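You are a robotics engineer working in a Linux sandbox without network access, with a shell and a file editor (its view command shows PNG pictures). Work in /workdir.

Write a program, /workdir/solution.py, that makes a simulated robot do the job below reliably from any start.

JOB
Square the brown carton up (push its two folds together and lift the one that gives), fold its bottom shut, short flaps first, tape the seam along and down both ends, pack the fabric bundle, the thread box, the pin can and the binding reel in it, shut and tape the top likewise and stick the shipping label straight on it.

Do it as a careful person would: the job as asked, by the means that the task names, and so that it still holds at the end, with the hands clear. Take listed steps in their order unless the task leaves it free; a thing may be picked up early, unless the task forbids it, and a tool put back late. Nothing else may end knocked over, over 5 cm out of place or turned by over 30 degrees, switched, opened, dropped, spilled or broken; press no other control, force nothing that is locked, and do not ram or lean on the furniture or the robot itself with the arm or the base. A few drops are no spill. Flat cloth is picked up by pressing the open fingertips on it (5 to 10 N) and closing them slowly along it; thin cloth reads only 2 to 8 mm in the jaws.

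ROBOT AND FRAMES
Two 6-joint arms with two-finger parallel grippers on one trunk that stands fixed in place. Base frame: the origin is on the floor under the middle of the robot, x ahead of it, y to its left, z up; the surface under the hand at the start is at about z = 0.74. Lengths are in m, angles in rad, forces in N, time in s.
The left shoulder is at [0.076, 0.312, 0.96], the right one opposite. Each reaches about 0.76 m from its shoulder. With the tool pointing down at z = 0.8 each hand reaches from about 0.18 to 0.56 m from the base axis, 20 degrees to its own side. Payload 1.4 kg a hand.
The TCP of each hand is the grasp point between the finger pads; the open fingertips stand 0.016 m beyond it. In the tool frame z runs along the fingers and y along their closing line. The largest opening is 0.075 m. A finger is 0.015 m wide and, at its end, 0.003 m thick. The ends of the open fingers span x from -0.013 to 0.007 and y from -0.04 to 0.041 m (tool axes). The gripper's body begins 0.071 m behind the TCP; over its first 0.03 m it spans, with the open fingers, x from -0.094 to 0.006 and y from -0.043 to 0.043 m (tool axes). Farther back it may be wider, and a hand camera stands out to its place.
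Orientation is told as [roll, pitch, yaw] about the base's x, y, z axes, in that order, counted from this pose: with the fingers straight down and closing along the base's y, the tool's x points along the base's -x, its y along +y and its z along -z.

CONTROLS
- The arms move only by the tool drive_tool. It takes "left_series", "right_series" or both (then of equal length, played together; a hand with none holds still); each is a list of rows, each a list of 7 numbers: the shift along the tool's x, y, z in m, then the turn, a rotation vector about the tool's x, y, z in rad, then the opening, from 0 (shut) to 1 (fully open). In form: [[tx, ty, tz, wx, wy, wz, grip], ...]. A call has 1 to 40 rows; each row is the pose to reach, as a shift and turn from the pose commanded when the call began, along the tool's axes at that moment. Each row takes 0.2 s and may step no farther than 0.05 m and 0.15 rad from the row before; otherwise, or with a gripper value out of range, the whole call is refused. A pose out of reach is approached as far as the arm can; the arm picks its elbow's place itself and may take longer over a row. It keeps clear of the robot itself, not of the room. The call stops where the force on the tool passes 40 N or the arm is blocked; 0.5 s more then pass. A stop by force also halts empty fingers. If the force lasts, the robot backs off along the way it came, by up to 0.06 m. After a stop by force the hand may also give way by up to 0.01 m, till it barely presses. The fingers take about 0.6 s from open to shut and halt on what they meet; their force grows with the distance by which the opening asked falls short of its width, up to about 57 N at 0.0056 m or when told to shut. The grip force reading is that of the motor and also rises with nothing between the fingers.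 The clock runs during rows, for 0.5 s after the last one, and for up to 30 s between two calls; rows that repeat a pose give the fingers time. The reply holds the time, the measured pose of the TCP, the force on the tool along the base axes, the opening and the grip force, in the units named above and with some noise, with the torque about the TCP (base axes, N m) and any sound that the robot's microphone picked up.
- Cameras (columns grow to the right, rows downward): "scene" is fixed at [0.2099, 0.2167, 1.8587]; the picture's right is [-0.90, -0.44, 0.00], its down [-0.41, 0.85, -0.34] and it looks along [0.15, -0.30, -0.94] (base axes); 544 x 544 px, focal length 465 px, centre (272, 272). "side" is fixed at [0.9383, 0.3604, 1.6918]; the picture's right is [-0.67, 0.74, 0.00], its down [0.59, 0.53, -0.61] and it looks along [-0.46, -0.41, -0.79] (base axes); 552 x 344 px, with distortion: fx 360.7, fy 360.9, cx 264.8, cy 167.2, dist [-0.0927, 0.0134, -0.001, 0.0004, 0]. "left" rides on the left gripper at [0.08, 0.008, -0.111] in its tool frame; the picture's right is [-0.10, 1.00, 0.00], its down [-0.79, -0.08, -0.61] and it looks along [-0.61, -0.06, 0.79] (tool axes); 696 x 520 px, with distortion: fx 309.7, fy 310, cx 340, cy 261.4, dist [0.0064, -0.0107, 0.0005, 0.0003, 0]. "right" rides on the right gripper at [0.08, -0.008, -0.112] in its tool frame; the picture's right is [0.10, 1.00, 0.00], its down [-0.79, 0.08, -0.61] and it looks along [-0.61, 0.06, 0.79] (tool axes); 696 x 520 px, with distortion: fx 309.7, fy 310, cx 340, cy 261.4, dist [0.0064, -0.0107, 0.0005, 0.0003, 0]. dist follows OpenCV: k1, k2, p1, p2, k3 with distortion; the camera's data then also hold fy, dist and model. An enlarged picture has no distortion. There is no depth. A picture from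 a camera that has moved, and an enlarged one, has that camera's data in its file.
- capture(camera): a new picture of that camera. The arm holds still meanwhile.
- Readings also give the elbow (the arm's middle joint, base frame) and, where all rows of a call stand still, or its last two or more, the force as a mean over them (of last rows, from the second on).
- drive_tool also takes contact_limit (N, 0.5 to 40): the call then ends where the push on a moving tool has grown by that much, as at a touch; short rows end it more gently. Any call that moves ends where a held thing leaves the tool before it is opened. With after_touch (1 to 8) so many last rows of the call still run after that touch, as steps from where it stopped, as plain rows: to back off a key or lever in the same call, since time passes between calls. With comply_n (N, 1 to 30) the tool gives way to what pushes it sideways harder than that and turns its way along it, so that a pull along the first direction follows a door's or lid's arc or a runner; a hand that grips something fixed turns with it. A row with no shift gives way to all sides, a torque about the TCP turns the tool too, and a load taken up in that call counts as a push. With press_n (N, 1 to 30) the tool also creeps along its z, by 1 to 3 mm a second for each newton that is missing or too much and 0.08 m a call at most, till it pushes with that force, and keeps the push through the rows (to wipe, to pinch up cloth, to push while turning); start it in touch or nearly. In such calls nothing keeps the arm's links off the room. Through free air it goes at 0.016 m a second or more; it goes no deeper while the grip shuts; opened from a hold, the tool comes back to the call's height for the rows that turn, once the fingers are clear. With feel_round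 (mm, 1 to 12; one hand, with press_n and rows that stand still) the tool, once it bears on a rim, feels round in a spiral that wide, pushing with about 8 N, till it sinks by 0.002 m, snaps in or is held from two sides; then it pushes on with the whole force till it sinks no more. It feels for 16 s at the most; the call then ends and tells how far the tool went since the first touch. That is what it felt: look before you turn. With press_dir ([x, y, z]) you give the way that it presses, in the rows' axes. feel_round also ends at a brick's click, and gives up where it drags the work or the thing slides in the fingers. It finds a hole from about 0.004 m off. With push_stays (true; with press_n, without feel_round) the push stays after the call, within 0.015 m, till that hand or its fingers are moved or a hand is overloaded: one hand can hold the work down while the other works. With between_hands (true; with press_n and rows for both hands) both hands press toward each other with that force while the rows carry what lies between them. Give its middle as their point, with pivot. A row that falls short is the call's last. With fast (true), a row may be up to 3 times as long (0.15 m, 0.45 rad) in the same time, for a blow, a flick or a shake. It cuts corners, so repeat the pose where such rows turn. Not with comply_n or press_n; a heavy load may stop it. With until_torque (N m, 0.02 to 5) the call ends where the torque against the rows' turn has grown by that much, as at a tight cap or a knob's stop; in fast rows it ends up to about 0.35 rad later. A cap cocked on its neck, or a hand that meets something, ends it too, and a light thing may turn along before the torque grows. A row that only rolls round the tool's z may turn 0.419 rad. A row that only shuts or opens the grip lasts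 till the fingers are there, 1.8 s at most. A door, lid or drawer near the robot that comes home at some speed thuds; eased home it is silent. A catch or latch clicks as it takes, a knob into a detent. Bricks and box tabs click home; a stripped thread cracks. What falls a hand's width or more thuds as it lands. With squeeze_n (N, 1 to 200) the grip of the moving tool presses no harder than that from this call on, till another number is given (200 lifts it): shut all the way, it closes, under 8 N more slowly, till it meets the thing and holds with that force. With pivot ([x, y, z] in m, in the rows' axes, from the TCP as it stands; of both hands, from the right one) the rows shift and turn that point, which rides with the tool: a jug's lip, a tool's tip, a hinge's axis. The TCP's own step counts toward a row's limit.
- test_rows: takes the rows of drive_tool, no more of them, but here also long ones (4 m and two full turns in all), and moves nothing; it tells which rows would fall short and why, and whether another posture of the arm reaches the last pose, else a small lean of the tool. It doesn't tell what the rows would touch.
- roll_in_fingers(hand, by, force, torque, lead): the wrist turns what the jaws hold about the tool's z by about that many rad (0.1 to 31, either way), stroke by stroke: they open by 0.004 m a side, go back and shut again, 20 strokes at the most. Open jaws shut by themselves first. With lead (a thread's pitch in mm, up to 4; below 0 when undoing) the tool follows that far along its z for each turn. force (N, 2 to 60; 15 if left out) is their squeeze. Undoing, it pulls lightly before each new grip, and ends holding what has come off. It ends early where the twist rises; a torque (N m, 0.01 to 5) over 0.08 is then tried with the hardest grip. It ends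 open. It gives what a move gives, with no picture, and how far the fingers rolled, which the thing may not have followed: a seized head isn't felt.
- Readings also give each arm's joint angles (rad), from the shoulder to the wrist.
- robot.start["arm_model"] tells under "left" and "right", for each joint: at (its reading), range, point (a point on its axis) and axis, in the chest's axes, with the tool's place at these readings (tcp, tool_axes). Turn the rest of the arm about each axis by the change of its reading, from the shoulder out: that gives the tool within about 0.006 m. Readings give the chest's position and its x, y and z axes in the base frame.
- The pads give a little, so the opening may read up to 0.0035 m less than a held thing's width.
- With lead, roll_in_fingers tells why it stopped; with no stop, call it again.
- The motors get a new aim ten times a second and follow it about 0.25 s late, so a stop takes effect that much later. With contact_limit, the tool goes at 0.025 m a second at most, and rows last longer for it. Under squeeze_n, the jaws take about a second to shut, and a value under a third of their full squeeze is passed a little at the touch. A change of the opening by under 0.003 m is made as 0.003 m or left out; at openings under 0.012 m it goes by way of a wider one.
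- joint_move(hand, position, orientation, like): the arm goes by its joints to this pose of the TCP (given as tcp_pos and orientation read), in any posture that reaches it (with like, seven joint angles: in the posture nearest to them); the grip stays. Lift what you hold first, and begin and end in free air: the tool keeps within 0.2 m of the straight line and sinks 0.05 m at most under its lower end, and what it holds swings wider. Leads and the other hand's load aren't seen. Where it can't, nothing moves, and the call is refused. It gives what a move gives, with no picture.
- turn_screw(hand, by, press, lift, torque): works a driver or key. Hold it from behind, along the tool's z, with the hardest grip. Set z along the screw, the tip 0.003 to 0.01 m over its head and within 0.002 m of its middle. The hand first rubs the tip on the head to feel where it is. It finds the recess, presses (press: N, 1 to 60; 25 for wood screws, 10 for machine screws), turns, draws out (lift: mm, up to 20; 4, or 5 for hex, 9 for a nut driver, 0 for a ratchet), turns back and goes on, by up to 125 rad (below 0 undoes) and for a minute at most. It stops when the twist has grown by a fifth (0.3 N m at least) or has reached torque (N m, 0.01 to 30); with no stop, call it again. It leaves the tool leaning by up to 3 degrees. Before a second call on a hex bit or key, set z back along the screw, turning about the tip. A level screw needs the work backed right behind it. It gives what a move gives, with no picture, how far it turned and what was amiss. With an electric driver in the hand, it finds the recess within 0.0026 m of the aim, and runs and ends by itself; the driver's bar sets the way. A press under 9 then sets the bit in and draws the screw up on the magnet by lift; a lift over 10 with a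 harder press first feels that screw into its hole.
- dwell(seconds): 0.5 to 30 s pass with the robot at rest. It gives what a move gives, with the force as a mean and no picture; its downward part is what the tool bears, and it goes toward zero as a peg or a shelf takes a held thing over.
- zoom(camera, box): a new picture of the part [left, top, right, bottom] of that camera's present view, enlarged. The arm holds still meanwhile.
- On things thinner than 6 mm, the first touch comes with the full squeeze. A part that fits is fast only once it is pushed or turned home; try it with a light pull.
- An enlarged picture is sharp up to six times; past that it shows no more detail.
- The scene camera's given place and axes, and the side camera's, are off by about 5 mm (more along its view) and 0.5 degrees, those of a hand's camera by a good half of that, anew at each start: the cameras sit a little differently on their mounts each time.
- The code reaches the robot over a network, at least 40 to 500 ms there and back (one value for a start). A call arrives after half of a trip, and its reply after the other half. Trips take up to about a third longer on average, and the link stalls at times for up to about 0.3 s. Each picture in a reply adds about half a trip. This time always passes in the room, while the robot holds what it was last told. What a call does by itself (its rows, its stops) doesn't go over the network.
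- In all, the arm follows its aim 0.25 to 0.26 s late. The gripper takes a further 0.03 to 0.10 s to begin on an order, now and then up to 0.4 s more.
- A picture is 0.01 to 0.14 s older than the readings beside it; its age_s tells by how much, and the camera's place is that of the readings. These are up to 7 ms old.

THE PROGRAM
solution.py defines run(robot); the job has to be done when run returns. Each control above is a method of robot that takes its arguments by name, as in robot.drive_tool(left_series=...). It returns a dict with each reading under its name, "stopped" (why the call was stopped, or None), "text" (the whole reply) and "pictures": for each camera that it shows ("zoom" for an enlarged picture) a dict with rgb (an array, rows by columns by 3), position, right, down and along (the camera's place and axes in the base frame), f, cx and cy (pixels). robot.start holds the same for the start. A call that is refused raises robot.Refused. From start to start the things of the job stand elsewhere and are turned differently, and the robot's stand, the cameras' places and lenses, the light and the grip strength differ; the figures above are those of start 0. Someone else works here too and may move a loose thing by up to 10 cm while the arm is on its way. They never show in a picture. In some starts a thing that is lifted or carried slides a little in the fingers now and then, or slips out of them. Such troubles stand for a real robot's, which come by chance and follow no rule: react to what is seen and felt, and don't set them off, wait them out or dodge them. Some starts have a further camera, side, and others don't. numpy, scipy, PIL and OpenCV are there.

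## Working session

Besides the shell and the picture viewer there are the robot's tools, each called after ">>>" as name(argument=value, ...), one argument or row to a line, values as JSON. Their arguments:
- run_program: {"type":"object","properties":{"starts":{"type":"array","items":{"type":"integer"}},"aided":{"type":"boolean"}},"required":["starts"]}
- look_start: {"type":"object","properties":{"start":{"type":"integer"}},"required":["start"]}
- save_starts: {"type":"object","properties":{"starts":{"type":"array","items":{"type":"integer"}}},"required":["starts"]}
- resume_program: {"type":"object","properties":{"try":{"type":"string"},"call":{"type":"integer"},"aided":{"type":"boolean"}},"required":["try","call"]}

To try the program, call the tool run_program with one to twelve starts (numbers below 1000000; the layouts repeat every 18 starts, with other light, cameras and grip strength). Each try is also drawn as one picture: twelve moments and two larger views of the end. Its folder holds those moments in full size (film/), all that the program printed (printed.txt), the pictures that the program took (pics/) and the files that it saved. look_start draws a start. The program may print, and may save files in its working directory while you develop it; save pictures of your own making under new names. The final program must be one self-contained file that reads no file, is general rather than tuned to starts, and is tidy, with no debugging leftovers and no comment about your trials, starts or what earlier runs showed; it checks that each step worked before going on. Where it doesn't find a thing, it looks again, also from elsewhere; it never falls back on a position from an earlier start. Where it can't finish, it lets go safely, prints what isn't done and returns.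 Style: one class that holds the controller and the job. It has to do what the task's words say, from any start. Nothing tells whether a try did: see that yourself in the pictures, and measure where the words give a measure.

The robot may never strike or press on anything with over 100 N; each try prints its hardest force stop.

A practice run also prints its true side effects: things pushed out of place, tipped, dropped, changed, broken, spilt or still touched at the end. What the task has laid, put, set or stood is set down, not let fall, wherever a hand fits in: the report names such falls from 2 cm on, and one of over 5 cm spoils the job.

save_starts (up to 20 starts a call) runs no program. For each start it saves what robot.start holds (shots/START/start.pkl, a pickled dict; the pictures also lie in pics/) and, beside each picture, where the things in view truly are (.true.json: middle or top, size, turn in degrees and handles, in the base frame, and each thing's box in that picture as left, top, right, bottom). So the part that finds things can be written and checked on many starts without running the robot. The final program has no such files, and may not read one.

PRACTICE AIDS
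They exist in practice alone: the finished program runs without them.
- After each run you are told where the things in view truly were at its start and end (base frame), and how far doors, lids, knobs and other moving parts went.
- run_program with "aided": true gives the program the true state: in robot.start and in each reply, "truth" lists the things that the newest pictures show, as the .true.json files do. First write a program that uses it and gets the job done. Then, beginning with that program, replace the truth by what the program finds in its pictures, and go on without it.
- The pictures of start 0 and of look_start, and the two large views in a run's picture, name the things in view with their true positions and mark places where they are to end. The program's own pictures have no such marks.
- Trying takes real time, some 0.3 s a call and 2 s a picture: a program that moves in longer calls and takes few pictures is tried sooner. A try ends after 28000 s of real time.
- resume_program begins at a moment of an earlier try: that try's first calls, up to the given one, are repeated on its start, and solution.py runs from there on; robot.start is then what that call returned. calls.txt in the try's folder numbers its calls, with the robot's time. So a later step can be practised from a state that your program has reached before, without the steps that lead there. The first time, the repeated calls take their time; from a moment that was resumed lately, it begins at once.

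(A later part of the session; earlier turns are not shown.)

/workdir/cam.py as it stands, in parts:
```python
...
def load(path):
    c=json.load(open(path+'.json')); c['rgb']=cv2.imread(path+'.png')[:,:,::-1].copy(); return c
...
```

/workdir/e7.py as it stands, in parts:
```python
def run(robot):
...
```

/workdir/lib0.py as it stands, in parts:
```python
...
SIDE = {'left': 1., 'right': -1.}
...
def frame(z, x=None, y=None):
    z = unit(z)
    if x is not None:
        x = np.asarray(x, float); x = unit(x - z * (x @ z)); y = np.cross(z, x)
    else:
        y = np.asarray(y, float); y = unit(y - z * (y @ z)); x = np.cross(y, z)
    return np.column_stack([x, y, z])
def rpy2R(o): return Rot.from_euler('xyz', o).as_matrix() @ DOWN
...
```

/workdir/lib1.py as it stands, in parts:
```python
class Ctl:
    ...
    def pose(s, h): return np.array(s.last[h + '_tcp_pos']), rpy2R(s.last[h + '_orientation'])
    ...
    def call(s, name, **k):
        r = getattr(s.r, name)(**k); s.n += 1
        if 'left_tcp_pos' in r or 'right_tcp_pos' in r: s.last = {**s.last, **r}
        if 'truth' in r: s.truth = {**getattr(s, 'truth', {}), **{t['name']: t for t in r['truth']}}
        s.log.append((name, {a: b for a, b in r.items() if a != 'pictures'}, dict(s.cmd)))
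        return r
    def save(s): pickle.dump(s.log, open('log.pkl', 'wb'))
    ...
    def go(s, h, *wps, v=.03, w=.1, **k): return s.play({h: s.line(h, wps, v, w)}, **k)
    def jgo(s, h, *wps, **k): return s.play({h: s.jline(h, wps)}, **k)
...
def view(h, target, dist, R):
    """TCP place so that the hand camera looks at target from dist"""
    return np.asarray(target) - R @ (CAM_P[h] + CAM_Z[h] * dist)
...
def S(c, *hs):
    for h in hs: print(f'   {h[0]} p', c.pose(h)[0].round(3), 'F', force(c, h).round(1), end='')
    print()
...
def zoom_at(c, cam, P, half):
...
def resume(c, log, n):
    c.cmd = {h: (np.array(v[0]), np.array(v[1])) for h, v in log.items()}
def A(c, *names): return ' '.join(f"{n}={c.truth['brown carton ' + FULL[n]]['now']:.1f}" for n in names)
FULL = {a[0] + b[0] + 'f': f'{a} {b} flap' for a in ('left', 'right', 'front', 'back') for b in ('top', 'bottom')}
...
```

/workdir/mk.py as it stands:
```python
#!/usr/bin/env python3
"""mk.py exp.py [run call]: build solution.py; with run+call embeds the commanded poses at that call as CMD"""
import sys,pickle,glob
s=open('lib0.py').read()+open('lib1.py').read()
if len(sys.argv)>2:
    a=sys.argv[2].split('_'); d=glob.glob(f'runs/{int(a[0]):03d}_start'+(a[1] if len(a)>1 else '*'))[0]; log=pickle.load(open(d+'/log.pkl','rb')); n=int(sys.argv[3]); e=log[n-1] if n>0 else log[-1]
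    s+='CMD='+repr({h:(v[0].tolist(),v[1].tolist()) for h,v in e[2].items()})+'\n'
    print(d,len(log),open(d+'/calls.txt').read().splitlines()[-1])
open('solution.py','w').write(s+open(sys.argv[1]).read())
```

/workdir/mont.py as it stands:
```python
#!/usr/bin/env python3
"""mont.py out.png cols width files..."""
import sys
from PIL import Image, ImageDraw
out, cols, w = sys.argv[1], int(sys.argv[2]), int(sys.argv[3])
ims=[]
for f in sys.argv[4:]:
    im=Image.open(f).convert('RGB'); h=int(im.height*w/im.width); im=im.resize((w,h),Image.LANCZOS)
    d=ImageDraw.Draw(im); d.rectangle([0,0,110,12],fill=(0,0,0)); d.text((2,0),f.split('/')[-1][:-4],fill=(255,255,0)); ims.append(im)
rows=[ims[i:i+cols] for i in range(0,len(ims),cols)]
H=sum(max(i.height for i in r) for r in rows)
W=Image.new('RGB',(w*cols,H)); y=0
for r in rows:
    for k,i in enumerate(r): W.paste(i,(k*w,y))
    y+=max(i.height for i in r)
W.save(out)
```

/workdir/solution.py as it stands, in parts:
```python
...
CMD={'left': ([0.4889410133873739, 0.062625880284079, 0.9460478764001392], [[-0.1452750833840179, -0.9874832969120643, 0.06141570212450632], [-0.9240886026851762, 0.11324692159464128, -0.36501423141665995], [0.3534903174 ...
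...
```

View /workdir/runs/027_start5/film.png

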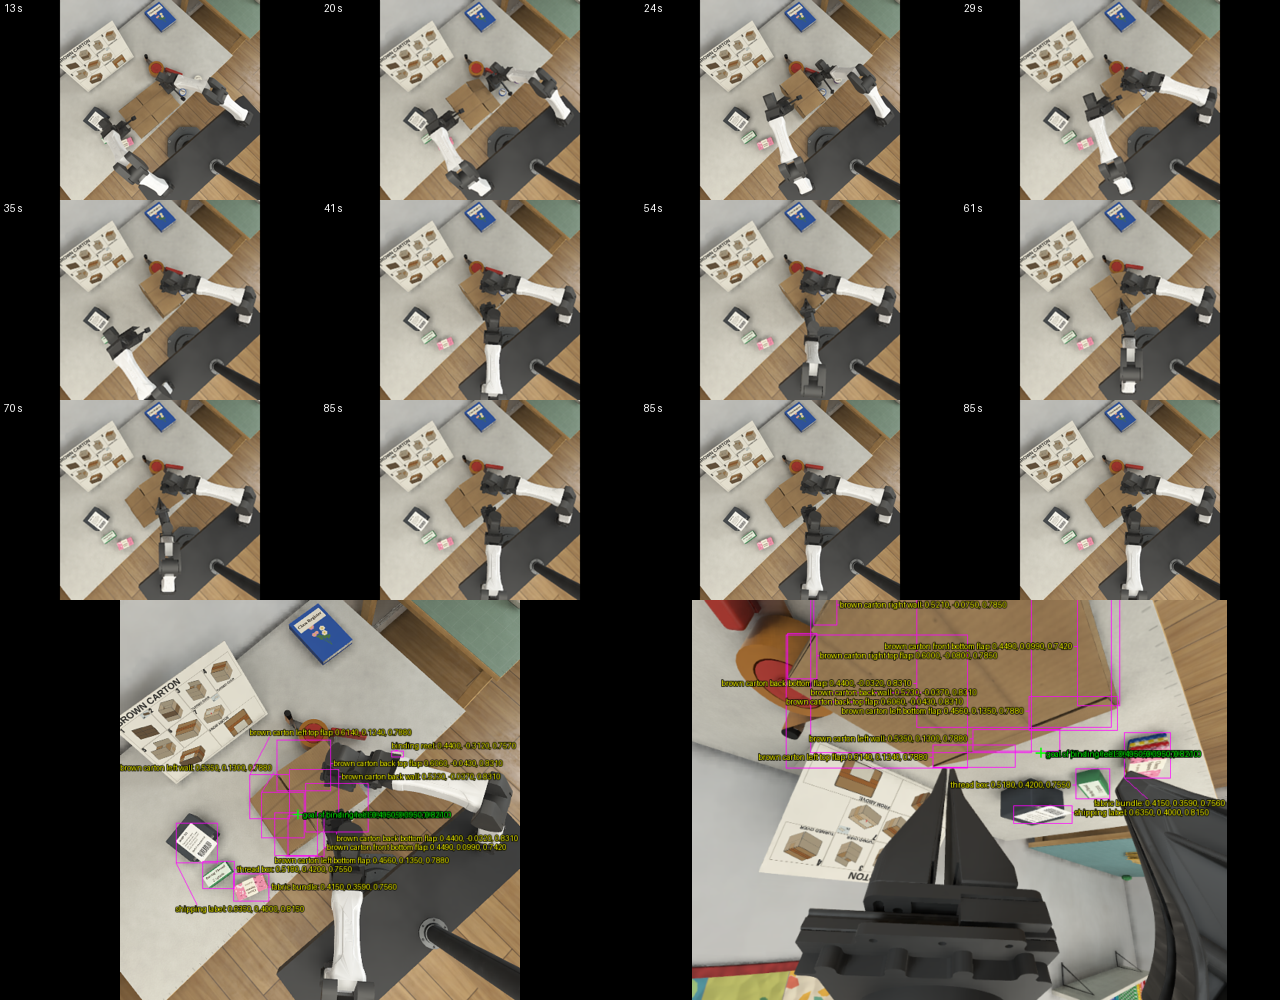

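```bash
cd /workdir && cat > lg.py <<'E'
#!/usr/bin/env python3
"""lg.py run[_start] from to [names]: log table"""
import sys,pickle,glob
exec(open('lib0.py').read()); exec(open('lib1.py').read())
a=sys.argv[1].split('_'); d=glob.glob(f'runs/{int(a[0]):03d}_start'+(a[1] if len(a)>1 else '*'))[0]
L=pickle.load(open(d+'/log.pkl','rb'))
for i in range(int(sys.argv[2]),min(len(L),int(sys.argv[3]))+1):
    n,r,cmd=L[i-1]; t={x['name']:x for x in r.get('truth',[])}; s=f'{i} {n[:5]}'
    for h in SIDE:
        if h+'_tcp_pos' in r: s+=f" {h[0]}tip {(np.array(r[h+'_tcp_pos'])+rpy2R(r[h+'_orientation'])@[0,0,.016]).round(3)} e{((np.array(r[h+'_tcp_pos'])-cmd[h][0])*1000).round().astype(int)}"
    for k in sys.argv[4:]:
        x=t.get('brown carton'+(' '+FULL[k] if k!='c' else ''))
        if x: s+=f" {k} {x['centre']} {x.get('now',(x.get('yaw'),x.get('tilt')))}"
    print(s)
E
python3 lg.py 27 8 17 lbf c; python3 - <<'E'
from PIL import Image
import glob
fs=sorted(glob.glob('/workdir/runs/027_start5/film/*'))[5:9]
W=Image.new('RGB',(1600,800))
for i,f in enumerate(fs[:2]): W.paste(Image.open(f).crop((150,150,400,400)).resize((800,800),Image.LANCZOS),(800*i,0))
W.resize((1200,600)).save('/workdir/v/a.png')
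E
```

```text
8 drive ltip [0.416 0.006 0.972] e[ 1  1 -3] rtip [ 0.488 -0.062  0.943] e[12  8 20] lbf [0.42, -0.018, 0.948] -0.0 c [0.503, 0.057, 0.845] (-92.0, 89)
9 drive ltip [ 0.419 -0.002  0.948] e[ 6 -7 20] rtip [ 0.488 -0.062  0.943] e[12  8 20] lbf [0.421, -0.018, 0.945] 4.8 c [0.503, 0.057, 0.845] (-92.0, 89)
10 drive ltip [0.411 0.004 0.962] e[-2 -1 -9] rtip [ 0.488 -0.062  0.943] e[12  8 20] lbf [0.42, -0.018, 0.947] 1.6 c [0.503, 0.057, 0.845] (-92.0, 89)
11 drive ltip [ 0.441 -0.009  0.948] e[ 12 -14  40] rtip [ 0.488 -0.062  0.943] e[12  8 20] lbf [0.421, -0.018, 0.944] 6.9 c [0.503, 0.057, 0.845] (-92.0, 89)
12 drive ltip [0.412 0.005 0.964] e[-1  0 -7] rtip [ 0.488 -0.062  0.943] e[12  9 20] lbf [0.42, -0.018, 0.947] 1.6 c [0.503, 0.057, 0.845] (-91.0, 89)
13 drive ltip [ 0.463 -0.015  0.95 ] e[  9 -20  52] rtip [ 0.489 -0.063  0.943] e[12  8 20] lbf [0.421, -0.018, 0.947] 2.7 c [0.503, 0.057, 0.845] (-95.0, 89)
14 drive ltip [0.412 0.005 0.963] e[-1  0 -9] rtip [ 0.486 -0.058  0.943] e[10 13 21] lbf [0.418, -0.012, 0.947] 1.6 c [0.502, 0.06, 0.845] (-76.0, 87)
15 drive ltip [0.486 0.001 0.919] e[ 5 -4 18] rtip [ 0.483 -0.065  0.937] e[ 7  6 15] lbf [0.449, 0.045, 0.899] 1.2 c [0.529, 0.054, 0.82] (-94.0, 50)
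16 drive ltip [0.408 0.009 0.945] e[ 0  4 -9] rtip [ 0.482 -0.066  0.937] e[ 6  5 15] lbf [0.456, 0.135, 0.788] 0.6 c [0.532, 0.093, 0.742] (-94.0, 0)
17 drive ltip [0.498 0.005 0.914] e[-4  0 -2] rtip [ 0.482 -0.066  0.937] e[ 6  5 15] lbf [0.456, 0.135, 0.788] 0.6 c [0.532, 0.093, 0.742] (-94.0, 0)
```

View /workdir/v/a.png

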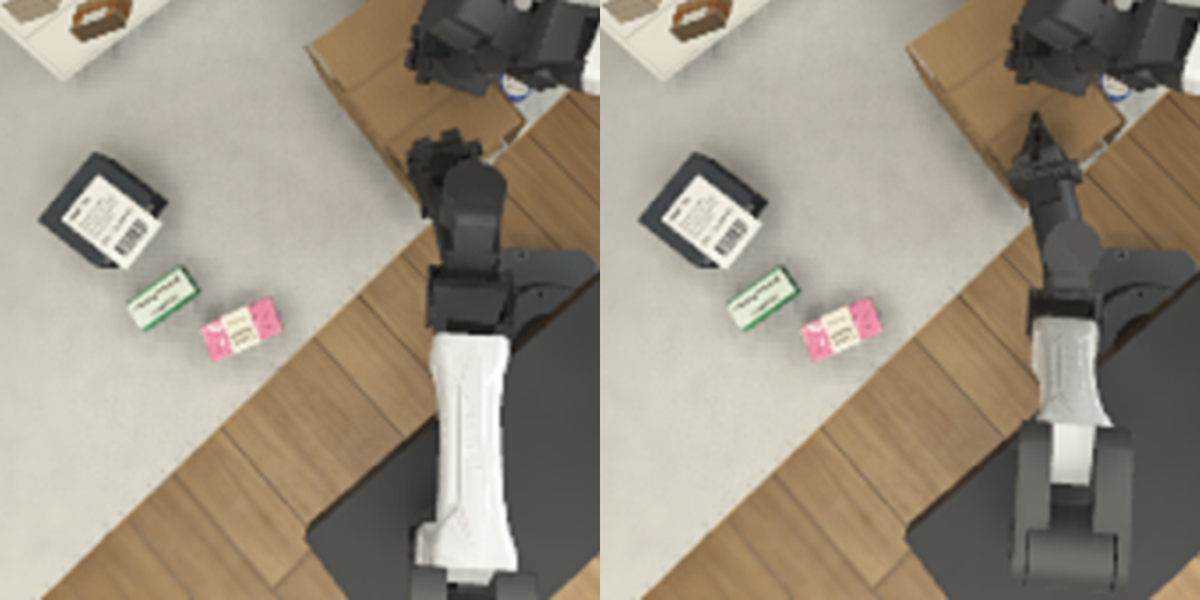

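```bash
cd /workdir
cat >> lib1.py <<'E'
TR = np.array([0, 0, .016])
def tip(c, h): return c.pose(h)[0] + c.pose(h)[1] @ TR
def WT(h, p, R, F=(0, 0, 0), g=.02): return W(h, np.asarray(p) - R @ TR, R, F, g)
def now(c, n): return c.truth['brown carton ' + FULL[n]]['now']
def piv(c, n): return np.array(c.truth['brown carton ' + FULL[n]]['pivot'])
E
cat > e7.py <<'E'
def run(robot):
    c = Ctl(robot); resume(c,CMD,0); c.grip={'left':.5,'right':.02}; c.call('capture',camera='scene')
    hp=piv(c,'lbf'); corner=hp+[-.075,.078,0]
    R=frame([np.cos(.66),-.05,-np.sin(.66)],x=[0,0,-1])
    c.jgo('left',(view('left',corner,.19,R),R,1)); zoom_at(c,'left',corner,.04); zoom_at(c,'left',corner+[0,-.078,-.1],.2)
    R=frame([.35,-.25,-1],x=[-1,.5,0]); p=hp+[-.058,.02,0]
    c.jgo('left',WT('left',p+[-.04,.03,.05],R),WT('left',p+[0,0,.03],R))
    for f in (0,2,4,6,8):
        a=np.radians(now(c,'lbf'))
        if a>.5: break
        c.go('left',WT('left',hp+[-.058*np.cos(a),.02,-.058*np.sin(a)],R,[0,0,-f]),v=.01); print(f,A(c,'lbf','fbf','bbf','lw'),tip(c,'left').round(3),end=''); S(c,'left')
    c.go('left',WT('left',p+[0,0,.03],R)); print(A(c,'lbf'))
    c.save()
E
python3 mk.py e7.py 27 7
```

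```text
runs/027_start5 21 34 85.1 s zoom
```

>>> resume_program(
  try="027_start5",
  call=20,
  aided=true,
)

```text
start 5: the program ran to its end; ended at 50 s after 11 calls; force stops 0; side effects: wr carton left is still touched; wr carton left bottom is still touched; picture: runs/028_start5/film.png
truly, at the start (base frame, m): brown carton middle [0.499, 0.164, 0.742], turned -90.0 degrees; fabric bundle middle [0.415, 0.359, 0.756], turned 75.0 degrees; brown carton inside top [0.462, 0.164, 0.821], turned -90.0 degrees; thread box middle [0.518, 0.42, 0.755], turned -93.0 degrees; pin can middle [0.438, -0.167, 0.753], turned -144.0 degrees; binding reel middle [0.44, -0.312, 0.757], turned 58.0 degrees; shipping label middle [0.635, 0.4, 0.815], turned -76.0 degrees
truly, at the end (base frame, m): brown carton middle [0.503, 0.056, 0.845], turned -92.0 degrees; fabric bundle middle [0.415, 0.359, 0.756], turned 75.0 degrees; brown carton inside top [0.462, -0.022, 0.847], turned -92.0 degrees; thread box middle [0.518, 0.42, 0.755], turned -93.0 degrees; pin can middle [0.438, -0.167, 0.753], turned -144.0 degrees; binding reel middle [0.44, -0.312, 0.757], turned 58.0 degrees; shipping label middle [0.635, 0.4, 0.815], turned -76.0 degrees; brown carton left bottom flap middle [0.421, -0.018, 0.945], turned to 5.3 degrees (shut 90.0, open 0.0); brown carton left wall middle [0.5, -0.021, 0.948], turned to 88.8 degrees (shut 90.0, open 0.0); brown carton left top flap middle [0.579, -0.024, 0.948], turned to 0.0 degrees (shut 90.0, open 0.0); brown carton back wall middle [0.497, -0.103, 0.845], turned to 91.2 degrees (shut 90.0, open 0.0); brown carton front bottom flap middle [0.419, 0.059, 0.845], turned to 1.4 degrees (shut 90.0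, open 0.0); brown carton back bottom flap middle [0.413, -0.1, 0.845], turned to -0.0 degrees (shut 90.0, open 0.0); brown carton back top flap middle [0.58, -0.106, 0.845], turned to -0.0 degrees (shut 90.0, open 0.0); brown carton front top flap middle [0.586, 0.053, 0.845], turned to -0.0 degrees (shut 90.0, open 0.0); brown carton right bottom flap middle [0.42, -0.022, 0.743], turned to 1.3 degrees (shut 90.0, open 0.0)
truly, parts that move: brown carton left wall turns from 90 (shut) to 0 (open) degrees: 94.1 at the start, 88.7 to 94.1 on the way, 88.8 at the end; brown carton right wall turns from 90 (shut) to 0 (open) degrees: 94.1 at the start, 88.7 to 94.1 on the way, 89.1 at the end; brown carton back wall turns from 90 (shut) to 0 (open) degrees: 85.9 at the start, 85.9 to 91.3 on the way, 91.2 at the end; brown carton left bottom flap turns from 90 (shut) to 0 (open) degrees: -0 at the start, -0 to 5.3 on the way, 5.3 at the end; brown carton right bottom flap turns from 90 (shut) to 0 (open) degrees: 2.2 at the start, 1.3 to 2.2 on the way, 1.3 at the end; brown carton right top flap turns from 90 (shut) to 0 (open) degrees: 0 at the start, 0 to 0 on the way, 0 at the end; brown carton left top flap turns from 90 (shut) to 0 (open) degrees: -0 at the start, -0 to -0 on the way, 0 at the end; brown carton back bottom flap turns from 90 (shut) to 0 (open) degrees: -0 at the start, -0 to -0 on the way, -0 at the end
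0 lbf=-0.0 fbf=1.4 bbf=-0.0 lw=88.9 [ 0.403 -0.003  0.961]   l p [0.398 0.001 0.975] F [ 0.5 -0.8 -3.5]
2 lbf=-0.0 fbf=1.4 bbf=-0.0 lw=88.9 [ 0.403 -0.003  0.96 ]   l p [0.398 0.001 0.975] F [ 0.5 -0.8 -5.2]
4 lbf=-0.0 fbf=1.4 bbf=-0.0 lw=89.0 [ 0.403 -0.003  0.96 ]   l p [0.398 0.001 0.974] F [ 0.5 -0.8 -7.2]
6 lbf=-0.0 fbf=1.4 bbf=-0.0 lw=89.1 [ 0.403 -0.003  0.959]   l p [0.398 0.001 0.974] F [ 0.4 -0.7 -9. ]
8 lbf=-0.0 fbf=1.4 bbf=-0.0 lw=89.1 [ 0.403 -0.003  0.959]   l p [0.398 0.001 0.974] F [  0.4  -0.6 -10.7]
lbf=1.4
```

```bash
cd /workdir && python3 - <<'E'
import pickle
for d,ii in (('runs/028_start5',(5,8,11)),('runs/027_start5',(9,11))):
    L=pickle.load(open(d+'/log.pkl','rb'))
    for i in ii: print(i,L[i-1][1]['text'][:420].replace('\n',' | '),'\n')
E
python3 mont.py v/a.png 2 696 runs/028_start5/pics/*zoom.png
```

```text
5 clock: 43.5 | left_tcp_pos: [0.3938, 0.0053, 0.9951] | left_orientation: [-0.067, -0.407, -0.435] | left_ft_force: [-7.2, 6.6, -5.2] | left_ft_torque: [0.01, -0.05, 0.06] | left_opening: 0.0017 | left_grasp_force: 0.1 | left_joint angles: [0.716, 0.468, 0.0, 1.197, 1.068, 1.616, 0.257] | left_elbow: [0.165, 0.209, 1.196] | right_tcp_pos: [0.4825, -0.0672, 0.9572] | right_orientation: [0.004, -0.491, 0.676] | right_ft_force: [3.4, 1.4, 5.9 

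8 clock: 46.9 | left_tcp_pos: [0.3976, 0.0011, 0.9745] | left_orientation: [-0.075, -0.433, -0.433] | left_ft_force: [0.9, -1.5, 7.8] | left_ft_torque: [-0.25, -0.56, 0.04] | left_opening: 0.0017 | left_grasp_force: 0.4 | left_joint angles: [0.717, 0.454, 0.0, 1.304, 0.948, 1.616, 0.257] | left_elbow: [0.1618, 0.2111, 1.197] | right_tcp_pos: [0.4826, -0.0679, 0.9571] | right_orientation: [0.0, -0.491, 0.676] | right_ft_force: [3.8, 1.3, 6.4 

11 clock: 49.7 | left_tcp_pos: [0.3899, 0.0077, 0.9645] | left_orientation: [-0.056, -0.372, -0.442] | left_ft_force: [-5.4, 4.6, -0.8] | left_ft_torque: [-0.02, -0.06, 0.03] | left_opening: 0.0017 | left_grasp_force: 0.3 | left_joint angles: [0.717, 0.475, 0.0, 1.299, 0.997, 1.614, 0.257] | left_elbow: [0.1662, 0.208, 1.195] | left hand out of reach, approached as far as the arm can: row 1 (row 1: the arm would meet the other arm; short 

9 clock: 43.1 | left_tcp_pos: [0.407, 0.0049, 0.9567] | left_orientation: [-0.265, -0.979, -0.224] | left_ft_force: [1.3, 0.2, 4.6] | left_ft_torque: [0.03, 0.08, -0.04] | left_opening: 0.002 | left_grasp_force: 0.0 | left_joint angles: [0.738, 0.096, 0.0, 2.121, -0.068, 1.737, 0.283] | left_elbow: [0.093, 0.2701, 1.223] | right_tcp_pos: [0.4825, -0.0672, 0.9571] | right_orientation: [0.003, -0.49, 0.675] | right_ft_force: [4.1, 2.7, 5.9] | r 

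11 clock: 47.8 | left_tcp_pos: [0.4279, -0.0022, 0.9533] | left_orientation: [-0.504, -1.204, 0.037] | left_ft_force: [0.1, -0.3, 6.3] | left_ft_torque: [-0.01, 0.1, -0.04] | left_opening: 0.0019 | left_grasp_force: 0.0 | left_joint angles: [0.745, 0.155, 0.0, 2.293, -0.55, 1.806, 0.264] | left_elbow: [0.1051, 0.2591, 1.2209] | right_tcp_pos: [0.4825, -0.0672, 0.9571] | right_orientation: [0.003, -0.49, 0.675] | right_ft_force: [4.0, 2.4, 5. 
```

View /workdir/v/a.png

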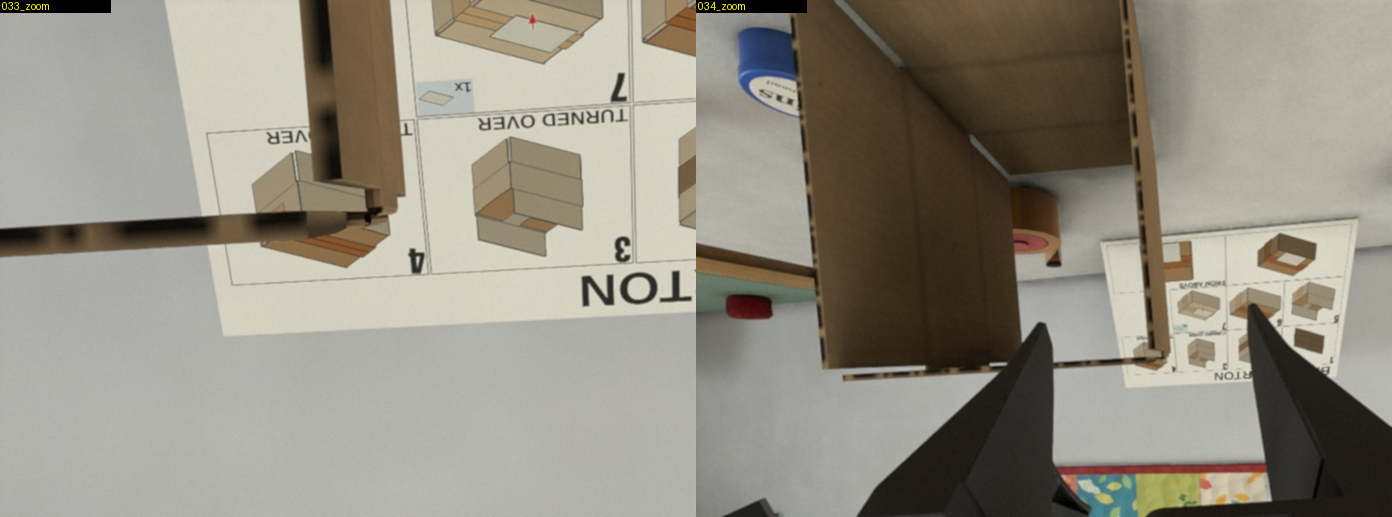

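```bash
cd /workdir && ls
```

```text
cam.py
e1.py
e2.py
e3.py
e4.py
e5.py
e6.py
e7.py
kin.py
lg.py
lib0.py
lib1.py
maps.py
mk.py
mont.py
pics
runs
shots
solution.py
start0
t.py
v
```

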